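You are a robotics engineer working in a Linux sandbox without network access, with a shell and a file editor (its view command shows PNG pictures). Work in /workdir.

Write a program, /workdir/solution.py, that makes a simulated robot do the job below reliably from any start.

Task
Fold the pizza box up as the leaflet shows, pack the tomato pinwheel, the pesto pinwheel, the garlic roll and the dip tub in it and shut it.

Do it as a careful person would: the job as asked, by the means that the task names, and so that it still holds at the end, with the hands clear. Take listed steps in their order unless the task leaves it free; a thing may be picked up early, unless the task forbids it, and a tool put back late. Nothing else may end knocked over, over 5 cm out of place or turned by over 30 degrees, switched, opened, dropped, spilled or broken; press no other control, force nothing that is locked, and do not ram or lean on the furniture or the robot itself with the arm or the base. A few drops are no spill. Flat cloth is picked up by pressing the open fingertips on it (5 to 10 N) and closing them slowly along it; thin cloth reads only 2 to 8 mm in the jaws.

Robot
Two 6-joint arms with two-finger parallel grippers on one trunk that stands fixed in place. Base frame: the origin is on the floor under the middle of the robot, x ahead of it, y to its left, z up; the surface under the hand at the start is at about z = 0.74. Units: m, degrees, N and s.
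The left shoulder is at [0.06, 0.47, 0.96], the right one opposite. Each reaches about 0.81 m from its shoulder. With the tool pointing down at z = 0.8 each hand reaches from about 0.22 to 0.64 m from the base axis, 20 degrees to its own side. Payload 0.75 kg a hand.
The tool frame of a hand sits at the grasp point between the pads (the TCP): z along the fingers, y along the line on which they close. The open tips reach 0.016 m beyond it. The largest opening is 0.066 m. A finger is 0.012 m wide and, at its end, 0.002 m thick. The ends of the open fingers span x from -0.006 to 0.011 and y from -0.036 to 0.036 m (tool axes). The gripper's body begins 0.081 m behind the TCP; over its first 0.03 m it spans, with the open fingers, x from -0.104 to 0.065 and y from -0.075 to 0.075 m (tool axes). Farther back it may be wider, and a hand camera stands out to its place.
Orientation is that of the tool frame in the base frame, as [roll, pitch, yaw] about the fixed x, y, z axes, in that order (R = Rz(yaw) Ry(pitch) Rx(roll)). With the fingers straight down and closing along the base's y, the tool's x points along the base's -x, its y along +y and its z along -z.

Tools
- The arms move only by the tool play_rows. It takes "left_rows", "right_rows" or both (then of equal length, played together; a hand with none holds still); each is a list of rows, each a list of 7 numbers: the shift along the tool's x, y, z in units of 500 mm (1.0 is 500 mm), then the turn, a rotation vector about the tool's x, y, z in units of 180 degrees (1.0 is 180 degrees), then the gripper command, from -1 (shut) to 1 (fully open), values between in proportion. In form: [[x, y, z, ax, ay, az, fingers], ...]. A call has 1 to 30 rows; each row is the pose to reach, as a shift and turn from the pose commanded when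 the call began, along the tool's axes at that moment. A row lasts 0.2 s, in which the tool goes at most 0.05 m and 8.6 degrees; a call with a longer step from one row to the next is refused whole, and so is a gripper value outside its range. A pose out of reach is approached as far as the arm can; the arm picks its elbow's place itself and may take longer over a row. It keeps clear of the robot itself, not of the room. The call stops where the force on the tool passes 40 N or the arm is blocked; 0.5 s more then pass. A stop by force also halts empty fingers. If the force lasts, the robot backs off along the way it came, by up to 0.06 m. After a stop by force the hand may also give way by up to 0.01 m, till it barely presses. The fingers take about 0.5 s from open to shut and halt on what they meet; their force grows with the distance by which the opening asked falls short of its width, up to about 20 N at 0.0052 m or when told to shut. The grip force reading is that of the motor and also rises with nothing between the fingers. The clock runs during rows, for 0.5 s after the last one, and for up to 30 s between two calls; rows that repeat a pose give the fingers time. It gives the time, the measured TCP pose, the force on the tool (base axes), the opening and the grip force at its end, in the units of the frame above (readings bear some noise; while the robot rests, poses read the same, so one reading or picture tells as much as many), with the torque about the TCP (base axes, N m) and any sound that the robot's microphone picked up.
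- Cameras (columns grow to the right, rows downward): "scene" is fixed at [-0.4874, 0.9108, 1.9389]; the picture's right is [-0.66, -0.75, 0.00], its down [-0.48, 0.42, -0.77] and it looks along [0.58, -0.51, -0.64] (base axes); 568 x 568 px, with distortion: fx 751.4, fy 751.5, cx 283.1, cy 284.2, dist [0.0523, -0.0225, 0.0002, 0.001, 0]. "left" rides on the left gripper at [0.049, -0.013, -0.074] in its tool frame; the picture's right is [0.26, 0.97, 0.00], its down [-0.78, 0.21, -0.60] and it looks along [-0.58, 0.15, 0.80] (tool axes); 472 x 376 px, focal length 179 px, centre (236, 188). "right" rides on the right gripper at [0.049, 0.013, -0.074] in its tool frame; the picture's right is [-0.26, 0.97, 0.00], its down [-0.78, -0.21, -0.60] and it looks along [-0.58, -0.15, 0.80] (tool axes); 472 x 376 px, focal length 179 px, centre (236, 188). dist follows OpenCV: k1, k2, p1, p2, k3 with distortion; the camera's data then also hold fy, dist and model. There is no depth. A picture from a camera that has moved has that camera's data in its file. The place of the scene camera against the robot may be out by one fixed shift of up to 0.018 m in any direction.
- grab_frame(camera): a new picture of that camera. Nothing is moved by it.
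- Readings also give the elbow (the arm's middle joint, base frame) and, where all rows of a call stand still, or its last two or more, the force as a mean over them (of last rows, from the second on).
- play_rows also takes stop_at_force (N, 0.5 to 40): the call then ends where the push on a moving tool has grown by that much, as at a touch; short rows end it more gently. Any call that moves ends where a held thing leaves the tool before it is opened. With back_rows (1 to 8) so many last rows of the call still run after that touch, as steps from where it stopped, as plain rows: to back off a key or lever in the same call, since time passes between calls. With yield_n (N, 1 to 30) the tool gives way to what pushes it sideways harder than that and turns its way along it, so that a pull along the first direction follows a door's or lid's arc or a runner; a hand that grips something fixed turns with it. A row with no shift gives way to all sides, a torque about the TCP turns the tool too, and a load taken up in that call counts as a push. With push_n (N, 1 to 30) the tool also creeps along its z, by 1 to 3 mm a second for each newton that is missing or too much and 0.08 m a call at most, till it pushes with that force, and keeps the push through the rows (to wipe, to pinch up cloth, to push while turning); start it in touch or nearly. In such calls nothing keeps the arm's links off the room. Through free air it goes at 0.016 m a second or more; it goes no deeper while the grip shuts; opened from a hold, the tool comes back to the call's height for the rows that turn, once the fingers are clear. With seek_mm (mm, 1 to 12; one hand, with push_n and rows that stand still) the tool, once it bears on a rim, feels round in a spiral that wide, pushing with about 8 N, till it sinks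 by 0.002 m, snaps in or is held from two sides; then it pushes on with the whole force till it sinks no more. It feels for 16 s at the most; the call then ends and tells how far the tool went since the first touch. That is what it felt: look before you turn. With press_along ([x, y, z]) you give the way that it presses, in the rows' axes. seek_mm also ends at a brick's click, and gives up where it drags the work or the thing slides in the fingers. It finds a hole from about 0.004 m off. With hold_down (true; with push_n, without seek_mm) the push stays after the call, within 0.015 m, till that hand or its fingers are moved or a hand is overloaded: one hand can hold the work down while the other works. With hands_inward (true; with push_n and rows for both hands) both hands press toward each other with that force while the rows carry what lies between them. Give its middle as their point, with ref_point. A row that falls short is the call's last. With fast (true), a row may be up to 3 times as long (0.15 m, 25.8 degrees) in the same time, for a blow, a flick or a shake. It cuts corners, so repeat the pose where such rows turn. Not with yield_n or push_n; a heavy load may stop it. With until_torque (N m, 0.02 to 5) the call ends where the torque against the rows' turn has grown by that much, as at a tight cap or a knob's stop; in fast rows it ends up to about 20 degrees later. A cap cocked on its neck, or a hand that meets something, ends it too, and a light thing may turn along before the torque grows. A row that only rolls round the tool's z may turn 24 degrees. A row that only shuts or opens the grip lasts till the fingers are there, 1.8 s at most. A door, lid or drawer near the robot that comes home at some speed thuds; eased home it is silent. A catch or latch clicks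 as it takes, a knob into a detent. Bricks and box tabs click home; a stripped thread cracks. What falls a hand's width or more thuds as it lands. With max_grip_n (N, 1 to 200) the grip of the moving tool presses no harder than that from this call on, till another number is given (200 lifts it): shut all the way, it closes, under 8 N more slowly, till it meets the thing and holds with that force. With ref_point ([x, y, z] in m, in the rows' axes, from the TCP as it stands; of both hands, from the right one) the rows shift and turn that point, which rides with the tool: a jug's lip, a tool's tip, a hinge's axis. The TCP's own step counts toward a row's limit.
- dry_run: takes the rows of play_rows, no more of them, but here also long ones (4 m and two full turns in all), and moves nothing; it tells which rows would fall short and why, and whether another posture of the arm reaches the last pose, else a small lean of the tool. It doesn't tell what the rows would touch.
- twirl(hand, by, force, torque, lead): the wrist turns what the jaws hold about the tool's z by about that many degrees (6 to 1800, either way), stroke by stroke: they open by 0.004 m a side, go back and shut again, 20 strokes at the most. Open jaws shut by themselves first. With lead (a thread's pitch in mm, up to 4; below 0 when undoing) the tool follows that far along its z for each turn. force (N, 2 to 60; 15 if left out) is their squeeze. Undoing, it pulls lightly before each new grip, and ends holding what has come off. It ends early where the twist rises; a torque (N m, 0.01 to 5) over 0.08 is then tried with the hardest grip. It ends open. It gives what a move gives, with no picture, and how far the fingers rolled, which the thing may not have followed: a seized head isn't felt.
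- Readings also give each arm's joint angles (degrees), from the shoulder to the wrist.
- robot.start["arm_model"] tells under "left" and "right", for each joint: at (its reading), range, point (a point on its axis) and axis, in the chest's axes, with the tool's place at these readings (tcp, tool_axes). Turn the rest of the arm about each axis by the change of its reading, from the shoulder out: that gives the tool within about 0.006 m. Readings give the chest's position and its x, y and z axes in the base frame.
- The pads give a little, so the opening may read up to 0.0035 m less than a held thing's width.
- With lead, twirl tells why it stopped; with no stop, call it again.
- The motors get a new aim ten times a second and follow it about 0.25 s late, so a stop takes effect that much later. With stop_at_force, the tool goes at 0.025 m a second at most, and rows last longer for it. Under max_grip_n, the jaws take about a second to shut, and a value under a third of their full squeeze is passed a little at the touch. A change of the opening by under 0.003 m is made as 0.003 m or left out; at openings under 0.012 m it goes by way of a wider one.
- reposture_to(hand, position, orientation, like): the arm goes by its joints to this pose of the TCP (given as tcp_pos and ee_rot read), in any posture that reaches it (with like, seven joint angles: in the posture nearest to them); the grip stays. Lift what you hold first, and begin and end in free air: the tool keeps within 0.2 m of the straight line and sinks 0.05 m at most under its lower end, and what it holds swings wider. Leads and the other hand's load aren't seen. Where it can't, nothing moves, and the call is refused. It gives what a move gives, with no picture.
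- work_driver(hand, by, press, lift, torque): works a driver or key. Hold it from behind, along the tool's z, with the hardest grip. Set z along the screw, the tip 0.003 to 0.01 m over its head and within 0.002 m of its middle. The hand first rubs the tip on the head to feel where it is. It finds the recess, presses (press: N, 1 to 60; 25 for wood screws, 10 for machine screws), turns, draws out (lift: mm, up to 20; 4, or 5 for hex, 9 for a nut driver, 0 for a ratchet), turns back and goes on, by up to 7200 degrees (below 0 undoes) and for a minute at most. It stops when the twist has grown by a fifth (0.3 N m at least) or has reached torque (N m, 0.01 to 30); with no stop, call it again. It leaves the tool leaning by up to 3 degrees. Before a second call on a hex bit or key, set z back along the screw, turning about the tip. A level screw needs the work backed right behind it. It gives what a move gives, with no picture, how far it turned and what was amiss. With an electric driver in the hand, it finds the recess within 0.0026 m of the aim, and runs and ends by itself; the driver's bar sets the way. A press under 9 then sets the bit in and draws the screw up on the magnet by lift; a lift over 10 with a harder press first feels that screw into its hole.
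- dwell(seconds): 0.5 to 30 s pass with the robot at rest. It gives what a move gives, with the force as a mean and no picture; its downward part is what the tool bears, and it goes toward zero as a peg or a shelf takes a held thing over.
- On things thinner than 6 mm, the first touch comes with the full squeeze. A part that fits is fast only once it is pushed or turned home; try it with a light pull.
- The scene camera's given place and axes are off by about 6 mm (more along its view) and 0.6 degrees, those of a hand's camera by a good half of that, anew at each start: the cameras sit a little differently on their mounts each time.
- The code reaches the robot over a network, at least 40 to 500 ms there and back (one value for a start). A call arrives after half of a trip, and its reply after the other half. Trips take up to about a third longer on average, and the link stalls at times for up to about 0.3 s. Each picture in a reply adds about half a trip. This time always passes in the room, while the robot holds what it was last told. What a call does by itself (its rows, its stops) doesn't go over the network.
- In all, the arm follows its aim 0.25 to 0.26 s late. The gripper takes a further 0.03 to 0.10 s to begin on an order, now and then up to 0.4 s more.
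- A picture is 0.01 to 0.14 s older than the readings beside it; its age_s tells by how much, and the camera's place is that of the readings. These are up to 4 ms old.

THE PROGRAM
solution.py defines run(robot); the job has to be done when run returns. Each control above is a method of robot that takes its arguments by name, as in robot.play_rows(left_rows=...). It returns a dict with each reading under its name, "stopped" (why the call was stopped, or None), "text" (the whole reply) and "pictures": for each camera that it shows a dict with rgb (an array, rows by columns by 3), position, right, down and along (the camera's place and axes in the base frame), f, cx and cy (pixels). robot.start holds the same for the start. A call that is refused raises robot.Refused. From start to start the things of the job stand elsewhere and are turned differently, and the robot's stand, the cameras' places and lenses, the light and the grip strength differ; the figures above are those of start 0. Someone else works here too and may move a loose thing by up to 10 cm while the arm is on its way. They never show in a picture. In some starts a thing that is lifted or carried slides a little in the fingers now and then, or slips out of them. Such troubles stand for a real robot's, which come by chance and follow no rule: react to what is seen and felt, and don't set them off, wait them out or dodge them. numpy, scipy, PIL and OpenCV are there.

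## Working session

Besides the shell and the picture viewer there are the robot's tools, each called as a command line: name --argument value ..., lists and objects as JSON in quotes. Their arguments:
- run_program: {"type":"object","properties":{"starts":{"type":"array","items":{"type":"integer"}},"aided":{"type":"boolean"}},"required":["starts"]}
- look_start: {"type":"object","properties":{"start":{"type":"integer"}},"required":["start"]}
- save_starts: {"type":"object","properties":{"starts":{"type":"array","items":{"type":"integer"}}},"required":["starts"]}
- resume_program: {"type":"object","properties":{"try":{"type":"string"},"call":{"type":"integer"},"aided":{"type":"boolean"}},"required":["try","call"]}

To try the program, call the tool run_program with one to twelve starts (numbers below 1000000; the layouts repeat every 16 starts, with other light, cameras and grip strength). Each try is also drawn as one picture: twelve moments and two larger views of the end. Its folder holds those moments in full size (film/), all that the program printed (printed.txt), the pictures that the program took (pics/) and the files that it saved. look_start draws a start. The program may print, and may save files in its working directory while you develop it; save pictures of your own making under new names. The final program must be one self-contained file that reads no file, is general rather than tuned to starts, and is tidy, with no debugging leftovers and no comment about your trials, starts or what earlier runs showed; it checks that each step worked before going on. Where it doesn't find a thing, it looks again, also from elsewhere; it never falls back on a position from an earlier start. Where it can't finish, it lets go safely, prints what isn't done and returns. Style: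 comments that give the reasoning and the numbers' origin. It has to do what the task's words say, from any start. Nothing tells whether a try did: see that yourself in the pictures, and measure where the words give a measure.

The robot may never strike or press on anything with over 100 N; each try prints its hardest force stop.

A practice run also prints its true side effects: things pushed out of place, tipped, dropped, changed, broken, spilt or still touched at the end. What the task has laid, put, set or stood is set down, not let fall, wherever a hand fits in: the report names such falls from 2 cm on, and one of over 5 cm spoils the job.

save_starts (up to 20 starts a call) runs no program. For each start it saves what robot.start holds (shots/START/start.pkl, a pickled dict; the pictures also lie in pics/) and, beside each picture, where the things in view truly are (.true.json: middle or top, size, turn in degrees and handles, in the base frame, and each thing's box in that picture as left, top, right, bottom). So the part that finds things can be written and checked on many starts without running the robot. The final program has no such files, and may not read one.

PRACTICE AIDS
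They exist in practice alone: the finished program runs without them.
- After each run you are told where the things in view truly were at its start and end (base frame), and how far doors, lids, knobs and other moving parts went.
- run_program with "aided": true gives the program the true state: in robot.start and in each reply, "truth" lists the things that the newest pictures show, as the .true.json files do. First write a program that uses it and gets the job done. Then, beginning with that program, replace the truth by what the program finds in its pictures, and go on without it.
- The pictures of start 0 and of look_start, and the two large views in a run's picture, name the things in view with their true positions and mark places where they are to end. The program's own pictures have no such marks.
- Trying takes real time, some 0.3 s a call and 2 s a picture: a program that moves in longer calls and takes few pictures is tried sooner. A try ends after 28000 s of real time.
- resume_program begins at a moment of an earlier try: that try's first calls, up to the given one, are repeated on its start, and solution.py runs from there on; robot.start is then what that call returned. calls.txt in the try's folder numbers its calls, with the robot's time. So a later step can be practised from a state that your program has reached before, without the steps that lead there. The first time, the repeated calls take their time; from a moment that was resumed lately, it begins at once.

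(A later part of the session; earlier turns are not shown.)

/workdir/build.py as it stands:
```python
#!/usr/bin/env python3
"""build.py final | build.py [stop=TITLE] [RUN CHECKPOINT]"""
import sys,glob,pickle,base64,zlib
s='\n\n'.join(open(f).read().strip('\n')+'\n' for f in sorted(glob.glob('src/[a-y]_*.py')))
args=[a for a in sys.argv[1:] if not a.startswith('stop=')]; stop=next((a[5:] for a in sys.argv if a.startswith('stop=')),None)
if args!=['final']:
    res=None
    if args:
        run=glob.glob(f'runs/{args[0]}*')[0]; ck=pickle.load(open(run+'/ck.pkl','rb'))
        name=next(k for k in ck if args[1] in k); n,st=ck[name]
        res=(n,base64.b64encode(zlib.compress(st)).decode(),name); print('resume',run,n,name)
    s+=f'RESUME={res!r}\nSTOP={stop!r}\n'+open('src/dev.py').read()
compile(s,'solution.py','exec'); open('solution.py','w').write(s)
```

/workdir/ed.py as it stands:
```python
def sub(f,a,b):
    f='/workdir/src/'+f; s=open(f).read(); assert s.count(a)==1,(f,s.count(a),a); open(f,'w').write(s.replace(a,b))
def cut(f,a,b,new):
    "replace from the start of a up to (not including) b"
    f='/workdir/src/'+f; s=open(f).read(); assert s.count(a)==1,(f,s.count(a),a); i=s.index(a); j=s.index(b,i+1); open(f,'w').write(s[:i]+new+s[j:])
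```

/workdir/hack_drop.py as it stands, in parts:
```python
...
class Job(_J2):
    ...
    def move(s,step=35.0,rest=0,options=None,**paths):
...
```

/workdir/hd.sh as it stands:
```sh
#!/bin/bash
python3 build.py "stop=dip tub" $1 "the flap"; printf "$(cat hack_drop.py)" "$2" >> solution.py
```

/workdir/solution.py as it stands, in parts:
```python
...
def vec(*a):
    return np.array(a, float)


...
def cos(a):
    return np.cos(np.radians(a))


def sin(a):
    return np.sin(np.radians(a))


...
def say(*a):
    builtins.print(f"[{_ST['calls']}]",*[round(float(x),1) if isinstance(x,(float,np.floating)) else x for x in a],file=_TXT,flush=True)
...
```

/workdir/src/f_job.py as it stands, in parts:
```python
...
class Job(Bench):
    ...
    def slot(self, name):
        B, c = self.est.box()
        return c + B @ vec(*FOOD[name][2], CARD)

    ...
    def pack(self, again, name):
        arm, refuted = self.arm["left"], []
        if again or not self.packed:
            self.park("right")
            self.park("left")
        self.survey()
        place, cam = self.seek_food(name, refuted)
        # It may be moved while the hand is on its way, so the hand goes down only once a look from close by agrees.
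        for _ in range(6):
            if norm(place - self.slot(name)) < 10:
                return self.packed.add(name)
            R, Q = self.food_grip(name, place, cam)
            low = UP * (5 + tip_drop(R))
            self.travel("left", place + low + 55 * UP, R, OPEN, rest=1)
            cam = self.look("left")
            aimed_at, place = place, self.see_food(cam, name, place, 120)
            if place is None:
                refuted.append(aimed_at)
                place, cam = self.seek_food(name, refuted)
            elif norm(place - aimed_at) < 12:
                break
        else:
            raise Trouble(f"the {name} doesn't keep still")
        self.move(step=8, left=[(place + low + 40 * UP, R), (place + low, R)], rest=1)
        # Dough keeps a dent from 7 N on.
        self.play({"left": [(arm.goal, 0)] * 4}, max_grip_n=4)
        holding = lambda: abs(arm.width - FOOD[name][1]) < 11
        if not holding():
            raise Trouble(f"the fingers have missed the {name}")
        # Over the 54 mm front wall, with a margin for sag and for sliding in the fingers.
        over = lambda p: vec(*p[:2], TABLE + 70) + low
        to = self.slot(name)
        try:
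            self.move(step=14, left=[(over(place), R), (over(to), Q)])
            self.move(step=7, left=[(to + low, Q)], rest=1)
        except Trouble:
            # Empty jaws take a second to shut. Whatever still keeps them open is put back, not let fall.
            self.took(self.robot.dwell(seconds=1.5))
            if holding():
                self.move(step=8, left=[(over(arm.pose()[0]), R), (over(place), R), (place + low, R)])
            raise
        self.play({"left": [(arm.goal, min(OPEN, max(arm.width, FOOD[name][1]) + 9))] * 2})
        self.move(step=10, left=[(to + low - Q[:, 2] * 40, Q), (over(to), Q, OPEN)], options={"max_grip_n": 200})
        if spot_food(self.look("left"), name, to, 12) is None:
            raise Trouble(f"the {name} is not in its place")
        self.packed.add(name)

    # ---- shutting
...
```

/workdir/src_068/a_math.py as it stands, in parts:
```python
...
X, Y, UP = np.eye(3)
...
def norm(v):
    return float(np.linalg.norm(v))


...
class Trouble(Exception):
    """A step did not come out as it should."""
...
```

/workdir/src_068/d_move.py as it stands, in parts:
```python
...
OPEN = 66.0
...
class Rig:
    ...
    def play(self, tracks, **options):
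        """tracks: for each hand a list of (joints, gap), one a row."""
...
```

resume_program --try "069_start1007" --call 303 --aided true

```text
start 1007: the program ran to its end; ended at 1131 s after 310 calls; force stops 0; side effects: dip tub was dropped, not set down; dip tub was let fall 6 cm into its place; picture: runs/076_start1007/film.png
truly, at the start (base frame, m): pizza box middle [0.462, -0.059, 0.741], turned 172.0 degrees; tomato pinwheel middle [0.397, 0.281, 0.764], turned -74.0 degrees; pizza box inside top [0.461, -0.06, 0.743], turned 172.0 degrees; pesto pinwheel middle [0.471, 0.328, 0.764], turned 56.0 degrees; garlic roll middle [0.513, 0.251, 0.767], turned -104.0 degrees; dip tub middle [0.585, 0.299, 0.767], turned -104.0 degrees; pizza box right side middle [0.356, -0.044, 0.741], turned to 0.0 degrees (shut 90.0, open 0.0); pizza box right front ear middle [0.371, 0.067, 0.741], turned to -0.0 degrees (shut 90.0, open 0.0); pizza box right back ear middle [0.341, -0.155, 0.741], turned to 0.0 degrees (shut 90.0, open 0.0); pizza box front wall middle [0.476, 0.052, 0.741], turned to -0.0 degrees (shut 90.0, open 0.0); pizza box wall top middle [0.48, 0.08, 0.741], turned to -0.0 degrees (shut 90.0, open 0.0); pizza box back wall middle [0.447, -0.169, 0.741], turned to -0.0 degrees (shut 90.0, open 0.0); pizza box inner wall middle [0.484, 0.108, 0.741], turned to 0.0 degrees (shut 90.0, open 0.0); serving board middle [0.49, 0.29, 0.746], turned -104.0 degrees; pizza box left side middle [0.567, -0.073, 0.741], turned to 0.0 degrees (shut 90.0, open 0.0); pizza box left front ear middle [0.582, 0.039, 0.741], turned to -0.0 degrees (shut 90.0, open 0.0)
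truly, at the end (base frame, m): pizza box middle [0.433, 0.055, 0.741], turned 167.0 degrees; tomato pinwheel middle [0.455, 0.016, 0.755], turned -102.0 degrees; pizza box inside top [0.433, 0.053, 0.743], turned 167.0 degrees; pesto pinwheel middle [0.394, 0.029, 0.755], turned 125.0 degrees; garlic roll middle [0.477, 0.082, 0.758], turned -151.0 degrees; dip tub middle [0.631, 0.399, 0.755], turned 61.0 degrees; pizza box wall top middle [0.452, 0.137, 0.792], turned to 83.7 degrees (shut 90.0, open 0.0); pizza box left side middle [0.513, 0.037, 0.767], turned to 89.7 degrees (shut 90.0, open 0.0); pizza box inner wall middle [0.451, 0.133, 0.768], turned to 95.5 degrees (shut 90.0, open 0.0); pizza box front wall middle [0.453, 0.14, 0.767], turned to 89.5 degrees (shut 90.0, open 0.0); pizza box left back ear middle [0.468, -0.037, 0.767], turned to 93.0 degrees (shut 90.0, open 0.0); pizza box right side middle [0.353, 0.073, 0.767], turned to 88.9 degrees (shut 90.0, open 0.0); pizza box right back ear middle [0.363, -0.013, 0.767], turned to 92.3 degrees (shut 90.0, open 0.0); pizza box back wall middle [0.409, -0.054, 0.745], turned to 8.3 degrees (shut 90.0, open 0.0); pizza box lid flap middle [0.366, -0.243, 0.789], turned to 61.1 degrees (shut 90.0, open 0.0); pizza box left lid wing middle [0.458, -0.174, 0.779], turned to 97.4 degrees (shut 90.0, open 0.0)
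truly, parts that move: pizza box right side turns from 90 (shut) to 0 (open) degrees: 0 at the start, 0 to 88.9 on the way, 88.9 at the end; pizza box right front ear turns from 90 (shut) to 0 (open) degrees: -0 at the start, -0 to 89.6 on the way, 89.6 at the end; pizza box right back ear turns from 90 (shut) to 0 (open) degrees: 0 at the start, 0 to 92.5 on the way, 92.3 at the end; pizza box front wall turns from 90 (shut) to 0 (open) degrees: -0 at the start, -0 to 89.6 on the way, 89.5 at the end; pizza box wall top turns from 90 (shut) to 0 (open) degrees: -0 at the start, -0 to 84.4 on the way, 83.7 at the end; pizza box back wall turns from 90 (shut) to 0 (open) degrees: -0 at the start, -0 to 8.3 on the way, 8.3 at the end; pizza box inner wall turns from 90 (shut) to 0 (open) degrees: 0 at the start, 0 to 96.3 on the way, 95.5 at the end; pizza box left side turns from 90 (shut) to 0 (open) degrees: 0 at the start, 0 to 89.8 on the way, 89.7 at the end
[319] packing the tomato pinwheel: dropped
[339] packing the tomato pinwheel: dropped
[373] packing the pesto pinwheel: dropped
[393] packing the pesto pinwheel: dropped
[427] packing the garlic roll: dropped
[447] packing the garlic roll: dropped
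[488] packing the dip tub: dropped
[513] packing the dip tub: the dip tub is not to be seen
[538] packing the dip tub: the dip tub is not to be seen
[563] packing the dip tub: the dip tub is not to be seen
[588] packing the dip tub: the dip tub is not to be seen
[613] packing the dip tub: the dip tub is not to be seen
```

```bash
cd /workdir && grep -E 'DROP|LANDED|PRINT|!!|done|Error' runs/076*/log.txt | cut -c1-130
```

```text
[314] DROP tomato pinwheel 5 of 25
[318] LANDED [0.397, 0.28, 0.764] tilt 0 seen at 318
[319] PRINT packing the tomato pinwheel: dropped
[334] DROP tomato pinwheel 8 of 25
[338] LANDED [0.406, 0.244, 0.764] tilt 0 seen at 338
[339] PRINT packing the tomato pinwheel: dropped
[359] == done packing the tomato pinwheel t 726.7 front=90 top=84 inner=96 back=8 flap=61 far=90 fbe=93 fw=97 near=89 nbe=92 nw=97
[368] DROP pesto pinwheel 6 of 27
[372] LANDED [0.469, 0.318, 0.764] tilt 0 seen at 372
[373] PRINT packing the pesto pinwheel: dropped
[388] DROP pesto pinwheel 8 of 27
[392] LANDED [0.461, 0.279, 0.764] tilt 0 seen at 392
[393] PRINT packing the pesto pinwheel: dropped
[413] == done packing the pesto pinwheel t 816.5 front=90 top=84 inner=96 back=8 flap=61 far=90 fbe=93 fw=97 near=89 nbe=92 nw=97
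[422] DROP garlic roll 5 of 18
[426] LANDED [0.513, 0.249, 0.767] tilt 0 seen at 426
[427] PRINT packing the garlic roll: dropped
[442] DROP garlic roll 8 of 18
[446] LANDED [0.502, 0.2, 0.761] tilt 23 seen at 446
[447] PRINT packing the garlic roll: dropped
[473] == done packing the garlic roll t 916.9 front=90 top=84 inner=96 back=8 flap=61 far=90 fbe=93 fw=97 near=89 nbe=92 nw=97
[483] DROP dip tub 5 of 25
[487] LANDED [0.631, 0.399, 0.755] tilt 180 seen at 487
[488] PRINT packing the dip tub: dropped
[513] PRINT packing the dip tub: the dip tub is not to be seen
[538] PRINT packing the dip tub: the dip tub is not to be seen
[563] PRINT packing the dip tub: the dip tub is not to be seen
[588] PRINT packing the dip tub: the dip tub is not to be seen
[613] PRINT packing the dip tub: the dip tub is not to be seen
```

```bash
cd /workdir && python3 - <<'E'
from ed import *
sub('f_job.py','''            if norm(place - self.slot(name)) < 10:
                return self.packed.add(name)
''','''            if name in self.packed and norm(place - self.slot(name)) < 10:
                return
''')
sub('f_job.py','''        self.move(step=8, left=[(place + low + 40 * UP, R), (place + low, R)], rest=1)
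''','''        self.packed.discard(name)
        self.move(step=8, left=[(place + low + 40 * UP, R), (place + low, R)], rest=1)
''')
sub('f_job.py','''            raise
        self.play({"left": [(arm.goal, min(OPEN''','''            raise
        self.packed.add(name)
        self.play({"left": [(arm.goal, min(OPEN''')
sub('f_job.py','''            raise Trouble(f"the {name} is not in its place")
        self.packed.add(name)
''','''            raise Trouble(f"the {name} is not in its place")
''')
E
./hd.sh 069_start1007 "{'tom':[24],'pes':[26],'gar':[17],'dip':[24]}"
```

```text
resume runs/069_start1007 303 the flap
```

resume_program --try "069_start1007" --call 303 --aided true

```text
start 1007: the program ran to its end; ended at 908 s after 156 calls; force stops 0; side effects: tomato pinwheel was dropped, not set down; pesto pinwheel was dropped, not set down; garlic roll was dropped, not set down; dip tub was dropped, not set down; tomato pinwheel was let fall 6 cm into its place; pesto pinwheel was let fall 6 cm into its place; picture: runs/077_start1007/film.png
truly, at the start (base frame, m): pizza box middle [0.462, -0.059, 0.741], turned 172.0 degrees; tomato pinwheel middle [0.397, 0.281, 0.764], turned -74.0 degrees; pizza box inside top [0.461, -0.06, 0.743], turned 172.0 degrees; pesto pinwheel middle [0.471, 0.328, 0.764], turned 56.0 degrees; garlic roll middle [0.513, 0.251, 0.767], turned -104.0 degrees; dip tub middle [0.585, 0.299, 0.767], turned -104.0 degrees; pizza box right side middle [0.356, -0.044, 0.741], turned to 0.0 degrees (shut 90.0, open 0.0); pizza box right front ear middle [0.371, 0.067, 0.741], turned to -0.0 degrees (shut 90.0, open 0.0); pizza box right back ear middle [0.341, -0.155, 0.741], turned to 0.0 degrees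 (shut 90.0, open 0.0); pizza box front wall middle [0.476, 0.052, 0.741], turned to -0.0 degrees (shut 90.0, open 0.0); pizza box wall top middle [0.48, 0.08, 0.741], turned to -0.0 degrees (shut 90.0, open 0.0); pizza box back wall middle [0.447, -0.169, 0.741], turned to -0.0 degrees (shut 90.0, open 0.0); pizza box inner wall middle [0.484, 0.108, 0.741], turned to 0.0 degrees (shut 90.0, open 0.0); serving board middle [0.49, 0.29, 0.746], turned -104.0 degrees; pizza box left side middle [0.567, -0.073, 0.741], turned to 0.0 degrees (shut 90.0, open 0.0); pizza box left front ear middle [0.582, 0.039, 0.741], turned to -0.0 degrees (shut 90.0, open 0.0)
truly, at the end (base frame, m): pizza box middle [0.436, 0.061, 0.741], turned 169.0 degrees; tomato pinwheel middle [0.458, 0.022, 0.755], turned -109.0 degrees; pizza box inside top [0.436, 0.059, 0.743], turned 169.0 degrees; pesto pinwheel middle [0.398, 0.035, 0.755], turned -171.0 degrees; garlic roll middle [0.464, 0.082, 0.758], turned -122.0 degrees; dip tub middle [0.409, 0.094, 0.758], turned -127.0 degrees; pizza box wall top middle [0.452, 0.143, 0.792], turned to 83.7 degrees (shut 90.0, open 0.0); pizza box right side middle [0.355, 0.076, 0.767], turned to 88.9 degrees (shut 90.0, open 0.0); pizza box right front ear middle [0.4, 0.152, 0.767], turned to 89.6 degrees (shut 90.0, open 0.0); pizza box inner wall middle [0.451, 0.139, 0.768], turned to 95.5 degrees (shut 90.0, open 0.0); pizza box front wall middle [0.452, 0.146, 0.767], turned to 89.5 degrees (shut 90.0, open 0.0); pizza box right back ear middle [0.367, -0.01, 0.767], turned to 92.3 degrees (shut 90.0, open 0.0); pizza box left side middle [0.516, 0.045, 0.767], turned to 89.7 degrees (shut 90.0, open 0.0); pizza box left back ear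 middle [0.473, -0.03, 0.767], turned to 92.9 degrees (shut 90.0, open 0.0); pizza box back wall middle [0.415, -0.049, 0.745], turned to 8.5 degrees (shut 90.0, open 0.0); serving board middle [0.49, 0.29, 0.746], turned -104.0 degrees
truly, parts that move: pizza box right side turns from 90 (shut) to 0 (open) degrees: 0 at the start, 0 to 88.9 on the way, 88.9 at the end; pizza box right front ear turns from 90 (shut) to 0 (open) degrees: -0 at the start, -0 to 89.6 on the way, 89.6 at the end; pizza box right back ear turns from 90 (shut) to 0 (open) degrees: 0 at the start, 0 to 92.3 on the way, 92.3 at the end; pizza box front wall turns from 90 (shut) to 0 (open) degrees: -0 at the start, -0 to 89.5 on the way, 89.5 at the end; pizza box wall top turns from 90 (shut) to 0 (open) degrees: -0 at the start, -0 to 83.7 on the way, 83.7 at the end; pizza box back wall turns from 90 (shut) to 0 (open) degrees: -0 at the start, -0 to 8.5 on the way, 8.5 at the end; pizza box inner wall turns from 90 (shut) to 0 (open) degrees: 0 at the start, 0 to 95.5 on the way, 95.5 at the end; pizza box left side turns from 90 (shut) to 0 (open) degrees: 0 at the start, 0 to 89.7 on the way, 89.7 at the end
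[319] packing the tomato pinwheel: dropped
[360] packing the pesto pinwheel: dropped
[398] packing the garlic roll: dropped
[439] packing the dip tub: dropped
```

```bash
cd /workdir && grep -E 'DROP|LANDED|PRINT|!!|done|Error|pack l.*F=[1-9][0-9]' runs/077*/log.txt | cut -c1-130
```

```text
[314] DROP tomato pinwheel 24 of 25
[318] LANDED [0.454, 0.029, 0.755] tilt 0 seen at 318
[319] PRINT packing the tomato pinwheel: dropped
[331] seek_food<pack l11 w=65.7 F=10  
[333] seek_food<pack l8 w=65.7 F=11  
[335] seek_food<pack l8 w=65.7 F=12  
[341] pack<pack l7 w=51.9 F=12 tomat=[454,17,823,0] 
[345] == done packing the tomato pinwheel t 705.6 front=90 top=84 inner=96 back=8 flap=61 far=90 fbe=93 fw=97 near=89 nbe=92 nw=97
[354] DROP pesto pinwheel 26 of 28
[359] LANDED [0.403, 0.059, 0.755] tilt 0 seen at 359
[360] PRINT packing the pesto pinwheel: dropped
[372] seek_food<pack l11 w=65.9 F=11  
[374] seek_food<pack l8 w=65.9 F=10  
[376] pack<pack l10 w=65.9 F=11  
[380] pack<pack l17 w=52.4 F=12 pesto=[396,31,823,0] 
[384] == done packing the pesto pinwheel t 774.0 front=90 top=84 inner=96 back=8 flap=61 far=90 fbe=93 fw=97 near=89 nfe=90 nbe=92
[390] pack<pack l12 w=65.7 F=10  
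[393] DROP garlic roll 17 of 18
[394] pack<pack l21 w=0.0 F=10 garli=[474,87,758,0] 
[397] LANDED [0.474, 0.087, 0.758] tilt 0 seen at 397
[398] PRINT packing the garlic roll: dropped
[410] seek_food<pack l11 w=65.5 F=10  
[412] seek_food<pack l8 w=65.5 F=10  
[414] seek_food<pack l8 w=65.5 F=12  
[422] pack<pack l2 w=51.9 F=11  
[424] == done packing the garlic roll t 841.9 front=90 top=84 inner=96 back=8 flap=61 far=90 fbe=93 fw=97 near=89 nfe=90 nbe=92 nw
[430] pack<pack l30 w=65.7 F=12  
[434] DROP dip tub 24 of 25
[438] LANDED [0.419, 0.102, 0.758] tilt 0 seen at 438
[439] PRINT packing the dip tub: dropped
[455] pack<pack l7 w=46.2 F=14 dipt=[410,94,825,0] 
[459] == done packing the dip tub t 907.5 front=90 top=84 inner=96 back=8 flap=61 far=90 fbe=93 fw=97 near=89 nfe=90 nbe=92 nw=97
```

```bash
cd /workdir && cat > hack_noise.py <<'E'

_J2=Job
class Job(_J2):
    off=np.zeros(3)
    def attempt(s,title,step):
        def noisy(again):
            rng=np.random.default_rng(int(abs(s.est.x[0])*1e6)+len(title)*7+again+_ST['calls']); a=rng.uniform(0,360)
            s.off=vec(MAG*cos(a),MAG*sin(a),rng.uniform(-1,1)*MAG/3); say('OFFSET',title,s.off); step(again)
        return super().attempt(title,noisy)
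    def world(s,point): return super().world((point[0]+s.off,)+tuple(point[1:]))
    def here(s,hand):
        p,R=super().here(hand); return p-s.off,R
E
python3 build.py; cat hack_noise.py >> solution.py; echo "MAG=3.0" >> solution.py
```

```text
(no output)
```

run_program --starts '[1100,1101,1102,1103,1104,1105,1106,1107]' --aided true

```text
start 1100: the program ran to its end; ended at 886 s after 408 calls; force stops 0; side effects: none; picture: runs/078_start1100/film.png
truly, at the start (base frame, m): pizza box middle [0.436, -0.01, 0.741], turned 170.0 degrees; tomato pinwheel middle [0.328, 0.251, 0.764], turned -59.0 degrees; pizza box inside top [0.436, -0.012, 0.743], turned 170.0 degrees; pesto pinwheel middle [0.387, 0.316, 0.764], turned 71.0 degrees; garlic roll middle [0.448, 0.253, 0.767], turned -89.0 degrees; dip tub middle [0.505, 0.317, 0.767], turned -89.0 degrees; pizza box right side middle [0.331, 0.009, 0.741], turned to 0.0 degrees (shut 90.0, open 0.0); serving board middle [0.415, 0.284, 0.746], turned -89.0 degrees; pizza box right back ear middle [0.312, -0.101, 0.741], turned to 0.0 degrees (shut 90.0, open 0.0); pizza box right front ear middle [0.351, 0.119, 0.741], turned to -0.0 degrees (shut 90.0, open 0.0); pizza box back wall middle [0.416, -0.12, 0.741], turned to -0.0 degrees (shut 90.0, open 0.0); pizza box inner wall middle [0.465, 0.155, 0.741], turned to 0.0 degrees (shut 90.0, open 0.0); pizza box front wall middle [0.456, 0.1, 0.741], turned to -0.0 degrees (shut 90.0, open 0.0); pizza box wall top middle [0.461, 0.128, 0.741], turned to -0.0 degrees (shut 90.0, open 0.0); pizza box right lid wing middle [0.302, -0.211, 0.741], turned to 0.0 degrees (shut 90.0, open 0.0); pizza box left side middle [0.541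, -0.029, 0.741], turned to 0.0 degrees (shut 90.0, open 0.0)
truly, at the end (base frame, m): pizza box middle [0.396, -0.024, 0.741], turned -176.0 degrees; pizza box inside top [0.396, -0.025, 0.743], turned -176.0 degrees; serving board middle [0.415, 0.284, 0.746], turned -89.0 degrees; pizza box right back ear middle [0.348, -0.11, 0.767], turned to 90.8 degrees (shut 90.0, open 0.0); pizza box back wall middle [0.402, -0.111, 0.767], turned to 88.2 degrees (shut 90.0, open 0.0); pizza box wall top middle [0.39, 0.06, 0.792], turned to 89.4 degrees (shut 90.0, open 0.0); pizza box front wall middle [0.39, 0.063, 0.767], turned to 89.4 degrees (shut 90.0, open 0.0); pizza box inner wall middle [0.39, 0.056, 0.767], turned to 89.8 degrees (shut 90.0, open 0.0); pizza box lid middle [0.396, -0.03, 0.79], turned to 92.8 degrees (shut 90.0, open 0.0); pizza box right lid wing middle [0.322, -0.032, 0.771], turned to 97.6 degrees (shut 90.0, open 0.0); pizza box right side middle [0.314, -0.029, 0.767], turned to 89.4 degrees (shut 90.0, open 0.0)
truly, parts that move: pizza box right side turns from 90 (shut) to 0 (open) degrees: 0 at the start, -5 to 142.7 on the way, 89.4 at the end; pizza box right back ear turns from 90 (shut) to 0 (open) degrees: 0 at the start, -16.7 to 172 on the way, 90.8 at the end; pizza box right front ear turns from 90 (shut) to 0 (open) degrees: -0 at the start, -16.8 to 153.1 on the way, 89.6 at the end; pizza box back wall turns from 90 (shut) to 0 (open) degrees: -0 at the start, -0.7 to 90.6 on the way, 88.2 at the end; pizza box inner wall turns from 90 (shut) to 0 (open) degrees: 0 at the start, 0 to 112.1 on the way, 89.8 at the end; pizza box front wall turns from 90 (shut) to 0 (open) degrees: -0 at the start, -0 to 90.9 on the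 way, 89.4 at the end; pizza box wall top turns from 90 (shut) to 0 (open) degrees: -0 at the start, -0 to 98 on the way, 89.4 at the end; pizza box right lid wing turns from 90 (shut) to 0 (open) degrees: 0 at the start, 0 to 172 on the way, 97.6 at the end
[408] The box is folded, packed and shut.

start 1101: the program ran to its end; ended at 832 s after 398 calls; force stops 0; side effects: none; picture: runs/078_start1101/film.png
truly, at the start (base frame, m): pizza box middle [0.416, -0.017, 0.741], turned -172.0 degrees; tomato pinwheel middle [0.354, 0.251, 0.764], turned -53.0 degrees; pizza box inside top [0.416, -0.019, 0.743], turned -172.0 degrees; pesto pinwheel middle [0.406, 0.321, 0.764], turned 77.0 degrees; garlic roll middle [0.473, 0.264, 0.767], turned -83.0 degrees; dip tub middle [0.523, 0.335, 0.767], turned -83.0 degrees; pizza box right side middle [0.31, -0.032, 0.741], turned to 0.0 degrees (shut 90.0, open 0.0); pizza box right front ear middle [0.294, 0.079, 0.741], turned to -0.0 degrees (shut 90.0, open 0.0); pizza box front wall middle [0.399, 0.094, 0.741], turned to -0.0 degrees (shut 90.0, open 0.0); pizza box wall top middle [0.395, 0.122, 0.741], turned to -0.0 degrees (shut 90.0, open 0.0); pizza box right back ear middle [0.327, -0.142, 0.741], turned to 0.0 degrees (shut 90.0, open 0.0); pizza box inner wall middle [0.391, 0.149, 0.741], turned to 0.0 degrees (shut 90.0, open 0.0); serving board middle [0.437, 0.293, 0.746], turned -83.0 degrees; pizza box back wall middle [0.432, -0.127, 0.741], turned to -0.0 degrees (shut 90.0, open 0.0); pizza box left side middle [0.521, -0.001, 0.741], turned to 0.0 degrees (shut 90.0, open 0.0); pizza box left front ear middle [0.505, 0.11, 0.741], turned to -0.0 degrees (shut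 90.0, open 0.0)
truly, at the end (base frame, m): pizza box middle [0.394, -0.026, 0.741], turned -175.0 degrees; pizza box inside top [0.394, -0.028, 0.743], turned -175.0 degrees; serving board middle [0.437, 0.293, 0.746], turned -83.0 degrees; pizza box right back ear middle [0.347, -0.114, 0.767], turned to 89.5 degrees (shut 90.0, open 0.0); pizza box back wall middle [0.401, -0.114, 0.767], turned to 87.5 degrees (shut 90.0, open 0.0); pizza box wall top middle [0.387, 0.057, 0.792], turned to 90.1 degrees (shut 90.0, open 0.0); pizza box front wall middle [0.386, 0.06, 0.767], turned to 89.4 degrees (shut 90.0, open 0.0); pizza box lid flap middle [0.387, 0.049, 0.77], turned to 87.0 degrees (shut 90.0, open 0.0); pizza box lid middle [0.394, -0.033, 0.791], turned to 92.6 degrees (shut 90.0, open 0.0); pizza box right lid wing middle [0.319, -0.036, 0.772], turned to 95.8 degrees (shut 90.0, open 0.0); pizza box right side middle [0.312, -0.033, 0.767], turned to 89.4 degrees (shut 90.0, open 0.0)
truly, parts that move: pizza box right side turns from 90 (shut) to 0 (open) degrees: 0 at the start, -5.3 to 143.4 on the way, 89.4 at the end; pizza box right front ear turns from 90 (shut) to 0 (open) degrees: -0 at the start, -18.9 to 156.2 on the way, 89.6 at the end; pizza box front wall turns from 90 (shut) to 0 (open) degrees: -0 at the start, -0 to 91.1 on the way, 89.4 at the end; pizza box wall top turns from 90 (shut) to 0 (open) degrees: -0 at the start, -0.1 to 97.9 on the way, 90.1 at the end; pizza box right back ear turns from 90 (shut) to 0 (open) degrees: 0 at the start, -18.9 to 172 on the way, 89.5 at the end; pizza box inner wall turns from 90 (shut) to 0 (open) degrees: 0 at the start, 0 to 107 on the way, 89.1 at the end; pizza box back wall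 turns from 90 (shut) to 0 (open) degrees: -0 at the start, -1.7 to 90.6 on the way, 87.5 at the end; pizza box left side turns from 90 (shut) to 0 (open) degrees: 0 at the start, 0 to 139.8 on the way, 89.4 at the end
[398] The box is folded, packed and shut.

start 1102: the program ran to its end; ended at 960 s after 412 calls; force stops 0; side effects: none; picture: runs/078_start1102/film.png
truly, at the start (base frame, m): pizza box middle [0.425, -0.042, 0.741], turned -159.0 degrees; tomato pinwheel middle [0.379, 0.229, 0.764], turned -60.0 degrees; pizza box inside top [0.426, -0.044, 0.743], turned -159.0 degrees; pesto pinwheel middle [0.439, 0.294, 0.764], turned 70.0 degrees; garlic roll middle [0.499, 0.23, 0.767], turned -90.0 degrees; dip tub middle [0.557, 0.295, 0.767], turned -90.0 degrees; pizza box right side middle [0.325, -0.08, 0.741], turned to -0.0 degrees (shut 90.0, open 0.0); pizza box right front ear middle [0.286, 0.025, 0.741], turned to -0.0 degrees (shut 90.0, open 0.0); pizza box front wall middle [0.385, 0.062, 0.741], turned to -0.0 degrees (shut 90.0, open 0.0); pizza box wall top middle [0.375, 0.089, 0.741], turned to -0.0 degrees (shut 90.0, open 0.0); pizza box right back ear middle [0.364, -0.184, 0.741], turned to 0.0 degrees (shut 90.0, open 0.0); pizza box back wall middle [0.464, -0.147, 0.741], turned to -0.0 degrees (shut 90.0, open 0.0); pizza box inner wall middle [0.366, 0.115, 0.741], turned to 0.0 degrees (shut 90.0, open 0.0); pizza box left side middle [0.525, -0.005, 0.741], turned to 0.0 degrees (shut 90.0, open 0.0); pizza box left front ear middle [0.485, 0.101, 0.741], turned to -0.0 degrees (shut 90.0, open 0.0); serving board middle [0.467, 0.262, 0.746], turned -90.0 degrees
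truly, at the end (base frame, m): pizza box middle [0.402, -0.021, 0.741], turned -175.0 degrees; pizza box inside top [0.402, -0.022, 0.743], turned -175.0 degrees; serving board middle [0.467, 0.262, 0.746], turned -90.0 degrees; pizza box right back ear middle [0.355, -0.107, 0.767], turned to 93.1 degrees (shut 90.0, open 0.0); pizza box back wall middle [0.409, -0.108, 0.767], turned to 87.9 degrees (shut 90.0, open 0.0); pizza box wall top middle [0.394, 0.063, 0.792], turned to 88.0 degrees (shut 90.0, open 0.0); pizza box front wall middle [0.394, 0.066, 0.767], turned to 89.4 degrees (shut 90.0, open 0.0); pizza box lid flap middle [0.395, 0.055, 0.77], turned to 87.2 degrees (shut 90.0, open 0.0); pizza box lid middle [0.402, -0.027, 0.791], turned to 92.6 degrees (shut 90.0, open 0.0); pizza box right lid wing middle [0.328, -0.031, 0.772], turned to 98.8 degrees (shut 90.0, open 0.0); pizza box right side middle [0.32, -0.028, 0.767], turned to 89.6 degrees (shut 90.0, open 0.0)
truly, parts that move: pizza box right side turns from 90 (shut) to 0 (open) degrees: -0 at the start, -3.1 to 143.2 on the way, 89.6 at the end; pizza box right front ear turns from 90 (shut) to 0 (open) degrees: -0 at the start, -18.5 to 154.4 on the way, 89.6 at the end; pizza box front wall turns from 90 (shut) to 0 (open) degrees: -0 at the start, -0 to 91.2 on the way, 89.4 at the end; pizza box wall top turns from 90 (shut) to 0 (open) degrees: -0 at the start, -0 to 97 on the way, 88 at the end; pizza box right back ear turns from 90 (shut) to 0 (open) degrees: 0 at the start, -18.5 to 172 on the way, 93.1 at the end; pizza box back wall turns from 90 (shut) to 0 (open) degrees: -0 at the start, -1.8 to 90.7 on the way, 87.9 at the end; pizza box inner wall turns from 90 (shut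) to 0 (open) degrees: 0 at the start, 0 to 112.9 on the way, 91.2 at the end; pizza box left side turns from 90 (shut) to 0 (open) degrees: 0 at the start, 0 to 139.7 on the way, 89.6 at the end
[412] The box is folded, packed and shut.

start 1103: the program ran to its end; ended at 20 s after 9 calls; force stops 0; side effects: none; picture: runs/078_start1103/film.png
truly, at the start (base frame, m): pizza box middle [0.462, -0.059, 0.741], turned 172.0 degrees; tomato pinwheel middle [0.397, 0.281, 0.764], turned -74.0 degrees; pizza box inside top [0.461, -0.06, 0.743], turned 172.0 degrees; pesto pinwheel middle [0.471, 0.328, 0.764], turned 56.0 degrees; garlic roll middle [0.513, 0.251, 0.767], turned -104.0 degrees; dip tub middle [0.585, 0.299, 0.767], turned -104.0 degrees; serving board middle [0.49, 0.29, 0.746], turned -104.0 degrees; pizza box right side middle [0.356, -0.044, 0.741], turned to 0.0 degrees (shut 90.0, open 0.0); pizza box right front ear middle [0.371, 0.067, 0.741], turned to -0.0 degrees (shut 90.0, open 0.0); pizza box right back ear middle [0.341, -0.155, 0.741], turned to 0.0 degrees (shut 90.0, open 0.0); pizza box front wall middle [0.476, 0.052, 0.741], turned to -0.0 degrees (shut 90.0, open 0.0); pizza box wall top middle [0.48, 0.08, 0.741], turned to -0.0 degrees (shut 90.0, open 0.0); pizza box inner wall middle [0.484, 0.108, 0.741], turned to 0.0 degrees (shut 90.0, open 0.0); pizza box back wall middle [0.447, -0.169, 0.741], turned to -0.0 degrees (shut 90.0, open 0.0); pizza box right lid wing middle [0.337, -0.265, 0.741], turned to 0.0 degrees (shut 90.0, open 0.0); pizza box left side middle [0.567, -0.073, 0.741], turned to 0.0 degrees (shut 90.0, open 0.0)
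truly, at the end (base frame, m): pizza box middle [0.462, -0.059, 0.741], turned 172.0 degrees; tomato pinwheel middle [0.397, 0.281, 0.764], turned -74.0 degrees; pizza box inside top [0.461, -0.06, 0.743], turned 172.0 degrees; pesto pinwheel middle [0.471, 0.328, 0.764], turned 56.0 degrees; garlic roll middle [0.513, 0.251, 0.767], turned -104.0 degrees; dip tub middle [0.585, 0.299, 0.767], turned -104.0 degrees; serving board middle [0.49, 0.29, 0.746], turned -104.0 degrees; pizza box left lid wing middle [0.528, -0.291, 0.741], turned to 0.0 degrees (shut 90.0, open 0.0); pizza box left back ear middle [0.552, -0.183, 0.741], turned to 0.0 degrees (shut 90.0, open 0.0); pizza box lid middle [0.433, -0.275, 0.741], turned to 0.0 degrees (shut 90.0, open 0.0); pizza box back wall middle [0.447, -0.169, 0.741], turned to -0.0 degrees (shut 90.0, open 0.0); pizza box inner wall middle [0.484, 0.108, 0.741], turned to 0.0 degrees (shut 90.0, open 0.0); pizza box right front ear middle [0.371, 0.067, 0.741], turned to -0.0 degrees (shut 90.0, open 0.0); pizza box lid flap middle [0.419, -0.376, 0.741], turned to 0.0 degrees (shut 90.0, open 0.0); pizza box right lid wing middle [0.337, -0.265, 0.741], turned to 0.0 degrees (shut 90.0, open 0.0); pizza box left side middle [0.567, -0.073, 0.741], turned to 0.0 degrees (shut 90.0, open 0.0)
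truly, parts that move: pizza box right side turns from 90 (shut) to 0 (open) degrees: 0 at the start, 0 to 0 on the way, 0 at the end; pizza box right front ear turns from 90 (shut) to 0 (open) degrees: -0 at the start, -0 to -0 on the way, -0 at the end; pizza box right back ear turns from 90 (shut) to 0 (open) degrees: 0 at the start, 0 to 0 on the way, 0 at the end; pizza box front wall turns from 90 (shut) to 0 (open) degrees: -0 at the start, -0 to -0 on the way, -0 at the end; pizza box wall top turns from 90 (shut) to 0 (open) degrees: -0 at the start, -0 to -0 on the way, -0 at the end; pizza box inner wall turns from 90 (shut) to 0 (open) degrees: 0 at the start, 0 to 0 on the way, 0 at the end; pizza box back wall turns from 90 (shut) to 0 (open) degrees: -0 at the start, -0 to -0 on the way, -0 at the end; pizza box right lid wing turns from 90 (shut) to 0 (open) degrees: 0 at the start, 0 to 0 on the way, 0 at the end
[9] Not done: finding the blank, the far side, the near side, the near back ear, the far back ear, the near front ear, the far front ear, raising the front wall, locking the front wall, floating the lid, the near wing, the far wing, the flap, packing the tomato pinwheel, packing the pesto pinwheel, packing the garlic roll, packing the dip tub, shutting the lid

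start 1104: the program ran to its end; ended at 839 s after 414 calls; force stops 0; side effects: none; picture: runs/078_start1104/film.png
truly, at the start (base frame, m): pizza box middle [0.477, -0.007, 0.741], turned -158.0 degrees; tomato pinwheel middle [0.357, 0.265, 0.764], turned -60.0 degrees; pizza box inside top [0.478, -0.008, 0.743], turned -158.0 degrees; pesto pinwheel middle [0.417, 0.329, 0.764], turned 70.0 degrees; garlic roll middle [0.477, 0.265, 0.767], turned -90.0 degrees; dip tub middle [0.535, 0.33, 0.767], turned -90.0 degrees; serving board middle [0.445, 0.297, 0.746], turned -90.0 degrees; pizza box right front ear middle [0.336, 0.057, 0.741], turned to -0.0 degrees (shut 90.0, open 0.0); pizza box right side middle [0.379, -0.047, 0.741], turned to 0.0 degrees (shut 90.0, open 0.0); pizza box inner wall middle [0.414, 0.149, 0.741], turned to 0.0 degrees (shut 90.0, open 0.0); pizza box front wall middle [0.435, 0.097, 0.741], turned to -0.0 degrees (shut 90.0, open 0.0); pizza box wall top middle [0.424, 0.123, 0.741], turned to -0.0 degrees (shut 90.0, open 0.0); pizza box right back ear middle [0.421, -0.15, 0.741], turned to 0.0 degrees (shut 90.0, open 0.0); pizza box left front ear middle [0.534, 0.138, 0.741], turned to -0.0 degrees (shut 90.0, open 0.0); pizza box back wall middle [0.52, -0.11, 0.741], turned to -0.0 degrees (shut 90.0, open 0.0); pizza box left side middle [0.576, 0.033, 0.741], turned to 0.0 degrees (shut 90.0, open 0.0)
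truly, at the end (base frame, m): pizza box middle [0.394, -0.025, 0.741], turned -176.0 degrees; pizza box inside top [0.394, -0.027, 0.743], turned -176.0 degrees; serving board middle [0.445, 0.297, 0.746], turned -90.0 degrees; pizza box right back ear middle [0.346, -0.112, 0.767], turned to 89.5 degrees (shut 90.0, open 0.0); pizza box back wall middle [0.399, -0.112, 0.767], turned to 87.9 degrees (shut 90.0, open 0.0); pizza box wall top middle [0.388, 0.058, 0.792], turned to 89.3 degrees (shut 90.0, open 0.0); pizza box front wall middle [0.388, 0.062, 0.767], turned to 89.4 degrees (shut 90.0, open 0.0); pizza box inner wall middle [0.388, 0.055, 0.767], turned to 89.9 degrees (shut 90.0, open 0.0); pizza box lid middle [0.394, -0.032, 0.79], turned to 93.4 degrees (shut 90.0, open 0.0); pizza box right lid wing middle [0.319, -0.034, 0.77], turned to 96.9 degrees (shut 90.0, open 0.0); pizza box right side middle [0.312, -0.03, 0.767], turned to 89.5 degrees (shut 90.0, open 0.0)
truly, parts that move: pizza box right front ear turns from 90 (shut) to 0 (open) degrees: -0 at the start, -22.5 to 155 on the way, 89.6 at the end; pizza box right side turns from 90 (shut) to 0 (open) degrees: 0 at the start, -4 to 144.6 on the way, 89.5 at the end; pizza box inner wall turns from 90 (shut) to 0 (open) degrees: 0 at the start, 0 to 113 on the way, 89.9 at the end; pizza box front wall turns from 90 (shut) to 0 (open) degrees: -0 at the start, -0.7 to 90.7 on the way, 89.4 at the end; pizza box wall top turns from 90 (shut) to 0 (open) degrees: -0 at the start, -0 to 97.5 on the way, 89.3 at the end; pizza box right back ear turns from 90 (shut) to 0 (open) degrees: 0 at the start, -22.5 to 172 on the way, 89.5 at the end; pizza box left front ear turns from 90 (shut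) to 0 (open) degrees: -0 at the start, -10.7 to 144.8 on the way, 89.6 at the end; pizza box back wall turns from 90 (shut) to 0 (open) degrees: -0 at the start, -1.7 to 90.6 on the way, 87.9 at the end
[414] The box is folded, packed and shut.

start 1105: the program ran to its end; ended at 933 s after 415 calls; force stops 0; side effects: none; picture: runs/078_start1105/film.png
truly, at the start (base frame, m): pizza box middle [0.445, -0.038, 0.741], turned 170.0 degrees; tomato pinwheel middle [0.37, 0.253, 0.764], turned -40.0 degrees; pizza box inside top [0.445, -0.04, 0.743], turned 170.0 degrees; pesto pinwheel middle [0.404, 0.334, 0.764], turned 90.0 degrees; garlic roll middle [0.483, 0.295, 0.767], turned -70.0 degrees; dip tub middle [0.515, 0.375, 0.767], turned -70.0 degrees; pizza box right side middle [0.341, -0.019, 0.741], turned to 0.0 degrees (shut 90.0, open 0.0); pizza box right front ear middle [0.361, 0.092, 0.741], turned to -0.0 degrees (shut 90.0, open 0.0); pizza box right back ear middle [0.321, -0.128, 0.741], turned to 0.0 degrees (shut 90.0, open 0.0); pizza box front wall middle [0.466, 0.072, 0.741], turned to -0.0 degrees (shut 90.0, open 0.0); pizza box wall top middle [0.471, 0.1, 0.741], turned to -0.0 degrees (shut 90.0, open 0.0); pizza box back wall middle [0.425, -0.148, 0.741], turned to -0.0 degrees (shut 90.0, open 0.0); pizza box inner wall middle [0.476, 0.127, 0.741], turned to 0.0 degrees (shut 90.0, open 0.0); pizza box right lid wing middle [0.31, -0.239, 0.741], turned to 0.0 degrees (shut 90.0, open 0.0); serving board middle [0.442, 0.314, 0.746], turned -70.0 degrees; pizza box left side middle [0.55, -0.058, 0.741], turned to 0.0 degrees (shut 90.0, open 0.0)
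truly, at the end (base frame, m): pizza box middle [0.4, -0.026, 0.741], turned -175.0 degrees; pizza box inside top [0.4, -0.028, 0.743], turned -175.0 degrees; serving board middle [0.442, 0.314, 0.746], turned -70.0 degrees; pizza box right back ear middle [0.353, -0.112, 0.767], turned to 92.5 degrees (shut 90.0, open 0.0); pizza box back wall middle [0.407, -0.113, 0.767], turned to 87.7 degrees (shut 90.0, open 0.0); pizza box wall top middle [0.393, 0.057, 0.792], turned to 87.3 degrees (shut 90.0, open 0.0); pizza box front wall middle [0.393, 0.061, 0.767], turned to 89.4 degrees (shut 90.0, open 0.0); pizza box lid flap middle [0.394, 0.049, 0.772], turned to 87.9 degrees (shut 90.0, open 0.0); pizza box lid middle [0.4, -0.033, 0.792], turned to 91.7 degrees (shut 90.0, open 0.0); pizza box right lid wing middle [0.326, -0.035, 0.773], turned to 97.7 degrees (shut 90.0, open 0.0); pizza box right side middle [0.318, -0.032, 0.767], turned to 89.6 degrees (shut 90.0, open 0.0)
truly, parts that move: pizza box right side turns from 90 (shut) to 0 (open) degrees: 0 at the start, -5.1 to 142.2 on the way, 89.6 at the end; pizza box right front ear turns from 90 (shut) to 0 (open) degrees: -0 at the start, -15.7 to 155.5 on the way, 89.6 at the end; pizza box right back ear turns from 90 (shut) to 0 (open) degrees: 0 at the start, -15.6 to 172 on the way, 92.5 at the end; pizza box front wall turns from 90 (shut) to 0 (open) degrees: -0 at the start, -0 to 90.9 on the way, 89.4 at the end; pizza box wall top turns from 90 (shut) to 0 (open) degrees: -0 at the start, -0 to 96.7 on the way, 87.3 at the end; pizza box back wall turns from 90 (shut) to 0 (open) degrees: -0 at the start, -1.3 to 90.6 on the way, 87.7 at the end; pizza box inner wall turns from 90 (shut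) to 0 (open) degrees: 0 at the start, 0 to 110.8 on the way, 91.8 at the end; pizza box right lid wing turns from 90 (shut) to 0 (open) degrees: 0 at the start, 0 to 172 on the way, 97.7 at the end
[415] The box is folded, packed and shut.

start 1106: the program ran to its end; ended at 602 s after 265 calls; force stops 0; side effects: none; picture: runs/078_start1106/film.png
truly, at the start (base frame, m): pizza box middle [0.409, -0.041, 0.741], turned -171.0 degrees; tomato pinwheel middle [0.348, 0.283, 0.764], turned -73.0 degrees; pizza box inside top [0.409, -0.042, 0.743], turned -171.0 degrees; pesto pinwheel middle [0.42, 0.333, 0.764], turned 57.0 degrees; garlic roll middle [0.465, 0.257, 0.767], turned -103.0 degrees; dip tub middle [0.536, 0.307, 0.767], turned -103.0 degrees; pizza box right front ear middle [0.286, 0.053, 0.741], turned to -0.0 degrees (shut 90.0, open 0.0); pizza box right side middle [0.303, -0.058, 0.741], turned to 0.0 degrees (shut 90.0, open 0.0); pizza box front wall middle [0.391, 0.07, 0.741], turned to -0.0 degrees (shut 90.0, open 0.0); pizza box wall top middle [0.386, 0.098, 0.741], turned to -0.0 degrees (shut 90.0, open 0.0); pizza box inner wall middle [0.382, 0.125, 0.741], turned to 0.0 degrees (shut 90.0, open 0.0); pizza box right back ear middle [0.321, -0.167, 0.741], turned to 0.0 degrees (shut 90.0, open 0.0); pizza box back wall middle [0.426, -0.151, 0.741], turned to -0.0 degrees (shut 90.0, open 0.0); pizza box left front ear middle [0.496, 0.087, 0.741], turned to -0.0 degrees (shut 90.0, open 0.0); pizza box left side middle [0.514, -0.024, 0.741], turned to 0.0 degrees (shut 90.0, open 0.0); serving board middle [0.441, 0.295, 0.746], turned -103.0 degrees
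truly, at the end (base frame, m): pizza box middle [0.378, -0.086, 0.741], turned -165.0 degrees; tomato pinwheel middle [0.348, 0.283, 0.764], turned -73.0 degrees; pizza box inside top [0.379, -0.087, 0.743], turned -165.0 degrees; pesto pinwheel middle [0.42, 0.333, 0.764], turned 57.0 degrees; garlic roll middle [0.465, 0.257, 0.767], turned -103.0 degrees; dip tub middle [0.536, 0.307, 0.767], turned -103.0 degrees; pizza box right lid wing middle [0.344, -0.325, 0.742], turned to 0.8 degrees (shut 90.0, open 0.0); pizza box lid flap middle [0.463, -0.395, 0.742], turned to 0.2 degrees (shut 90.0, open 0.0); pizza box lid middle [0.436, -0.296, 0.742], turned to -0.0 degrees (shut 90.0, open 0.0); serving board middle [0.441, 0.295, 0.746], turned -103.0 degrees; pizza box right back ear middle [0.348, -0.179, 0.767], turned to 93.6 degrees (shut 90.0, open 0.0); pizza box back wall middle [0.408, -0.194, 0.742], turned to 0.0 degrees (shut 90.0, open 0.0); pizza box left lid wing middle [0.53, -0.274, 0.742], turned to 0.3 degrees (shut 90.0, open 0.0); pizza box left back ear middle [0.453, -0.155, 0.766], turned to 84.0 degrees (shut 90.0, open 0.0); pizza box right side middle [0.299, -0.107, 0.767], turned to 88.7 degrees (shut 90.0, open 0.0); pizza box left side middle [0.457, -0.064, 0.767], turned to 90.0 degrees (shut 90.0, open 0.0)
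truly, parts that move: pizza box right front ear turns from 90 (shut) to 0 (open) degrees: -0 at the start, -17.1 to 154.6 on the way, 89.6 at the end; pizza box right side turns from 90 (shut) to 0 (open) degrees: 0 at the start, -1.9 to 142.4 on the way, 88.7 at the end; pizza box front wall turns from 90 (shut) to 0 (open) degrees: -0 at the start, -0 to 90.9 on the way, 89.5 at the end; pizza box wall top turns from 90 (shut) to 0 (open) degrees: -0 at the start, -0 to 97.8 on the way, 80.8 at the end; pizza box inner wall turns from 90 (shut) to 0 (open) degrees: 0 at the start, 0 to 110.5 on the way, 98.3 at the end; pizza box right back ear turns from 90 (shut) to 0 (open) degrees: 0 at the start, -17.1 to 172 on the way, 93.6 at the end; pizza box back wall turns from 90 (shut) to 0 (open) degrees: -0 at the start, -0.7 to 4.7 on the way, 0 at the end; pizza box left front ear turns from 90 (shut) to 0 (open) degrees: -0 at the start, -10.3 to 148.3 on the way, 89.6 at the end
[201] locking the front wall: the front wall has sprung back
[221] locking the front wall: the front wall has sprung back
[241] locking the front wall: the front wall has sprung back
[261] locking the front wall: the front wall has sprung back
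[265] Not done: locking the front wall, floating the lid, the near wing, the far wing, the flap, packing the tomato pinwheel, packing the pesto pinwheel, packing the garlic roll, packing the dip tub, shutting the lid

start 1107: the program ran to its end; ended at 974 s after 415 calls; force stops 0; side effects: none; picture: runs/078_start1107/film.png
truly, at the start (base frame, m): pizza box middle [0.412, -0.002, 0.741], turned 151.0 degrees; tomato pinwheel middle [0.387, 0.252, 0.764], turned -62.0 degrees; pizza box inside top [0.411, -0.003, 0.743], turned 151.0 degrees; pesto pinwheel middle [0.449, 0.314, 0.764], turned 68.0 degrees; garlic roll middle [0.507, 0.248, 0.767], turned -92.0 degrees; dip tub middle [0.567, 0.31, 0.767], turned -92.0 degrees; pizza box right side middle [0.319, 0.051, 0.741], turned to -0.0 degrees (shut 90.0, open 0.0); pizza box right back ear middle [0.265, -0.047, 0.741], turned to 0.0 degrees (shut 90.0, open 0.0); pizza box back wall middle [0.357, -0.099, 0.741], turned to -0.0 degrees (shut 90.0, open 0.0); pizza box right front ear middle [0.374, 0.149, 0.741], turned to -0.0 degrees (shut 90.0, open 0.0); pizza box right lid wing middle [0.219, -0.148, 0.741], turned to 0.0 degrees (shut 90.0, open 0.0); pizza box front wall middle [0.467, 0.096, 0.741], turned to -0.0 degrees (shut 90.0, open 0.0); pizza box lid middle [0.305, -0.192, 0.741], turned to -0.0 degrees (shut 90.0, open 0.0); pizza box wall top middle [0.48, 0.121, 0.741], turned to -0.0 degrees (shut 90.0, open 0.0); pizza box left side middle [0.505, -0.054, 0.741], turned to -0.0 degrees (shut 90.0, open 0.0); pizza box left back ear middle [0.45, -0.151, 0.741], turned to 0.0 degrees (shut 90.0, open 0.0)
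truly, at the end (base frame, m): pizza box middle [0.395, -0.029, 0.741], turned -176.0 degrees; pizza box inside top [0.395, -0.03, 0.743], turned -176.0 degrees; serving board middle [0.476, 0.281, 0.746], turned -92.0 degrees; pizza box right back ear middle [0.348, -0.115, 0.767], turned to 91.7 degrees (shut 90.0, open 0.0); pizza box back wall middle [0.402, -0.116, 0.767], turned to 87.7 degrees (shut 90.0, open 0.0); pizza box wall top middle [0.389, 0.055, 0.792], turned to 88.5 degrees (shut 90.0, open 0.0); pizza box front wall middle [0.388, 0.058, 0.767], turned to 89.4 degrees (shut 90.0, open 0.0); pizza box lid middle [0.396, -0.036, 0.791], turned to 92.5 degrees (shut 90.0, open 0.0); pizza box lid flap middle [0.389, 0.046, 0.77], turned to 87.2 degrees (shut 90.0, open 0.0); pizza box right lid wing middle [0.321, -0.038, 0.772], turned to 98.5 degrees (shut 90.0, open 0.0); pizza box right side middle [0.313, -0.035, 0.767], turned to 89.4 degrees (shut 90.0, open 0.0)
truly, parts that move: pizza box right side turns from 90 (shut) to 0 (open) degrees: -0 at the start, -5.2 to 143.7 on the way, 89.4 at the end; pizza box right back ear turns from 90 (shut) to 0 (open) degrees: 0 at the start, -20 to 172 on the way, 91.7 at the end; pizza box back wall turns from 90 (shut) to 0 (open) degrees: -0 at the start, -0.9 to 90.7 on the way, 87.7 at the end; pizza box right front ear turns from 90 (shut) to 0 (open) degrees: -0 at the start, -20 to 153.7 on the way, 89.6 at the end; pizza box right lid wing turns from 90 (shut) to 0 (open) degrees: 0 at the start, 0 to 172 on the way, 98.5 at the end; pizza box front wall turns from 90 (shut) to 0 (open) degrees: -0 at the start, -0 to 91.1 on the way, 89.4 at the end; pizza box lid turns from 90 (shut)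 to 0 (open) degrees: -0 at the start, -1.6 to 92.5 on the way, 92.5 at the end; pizza box wall top turns from 90 (shut) to 0 (open) degrees: -0 at the start, -0.1 to 97.1 on the way, 88.5 at the end
[415] The box is folded, packed and shut.
```

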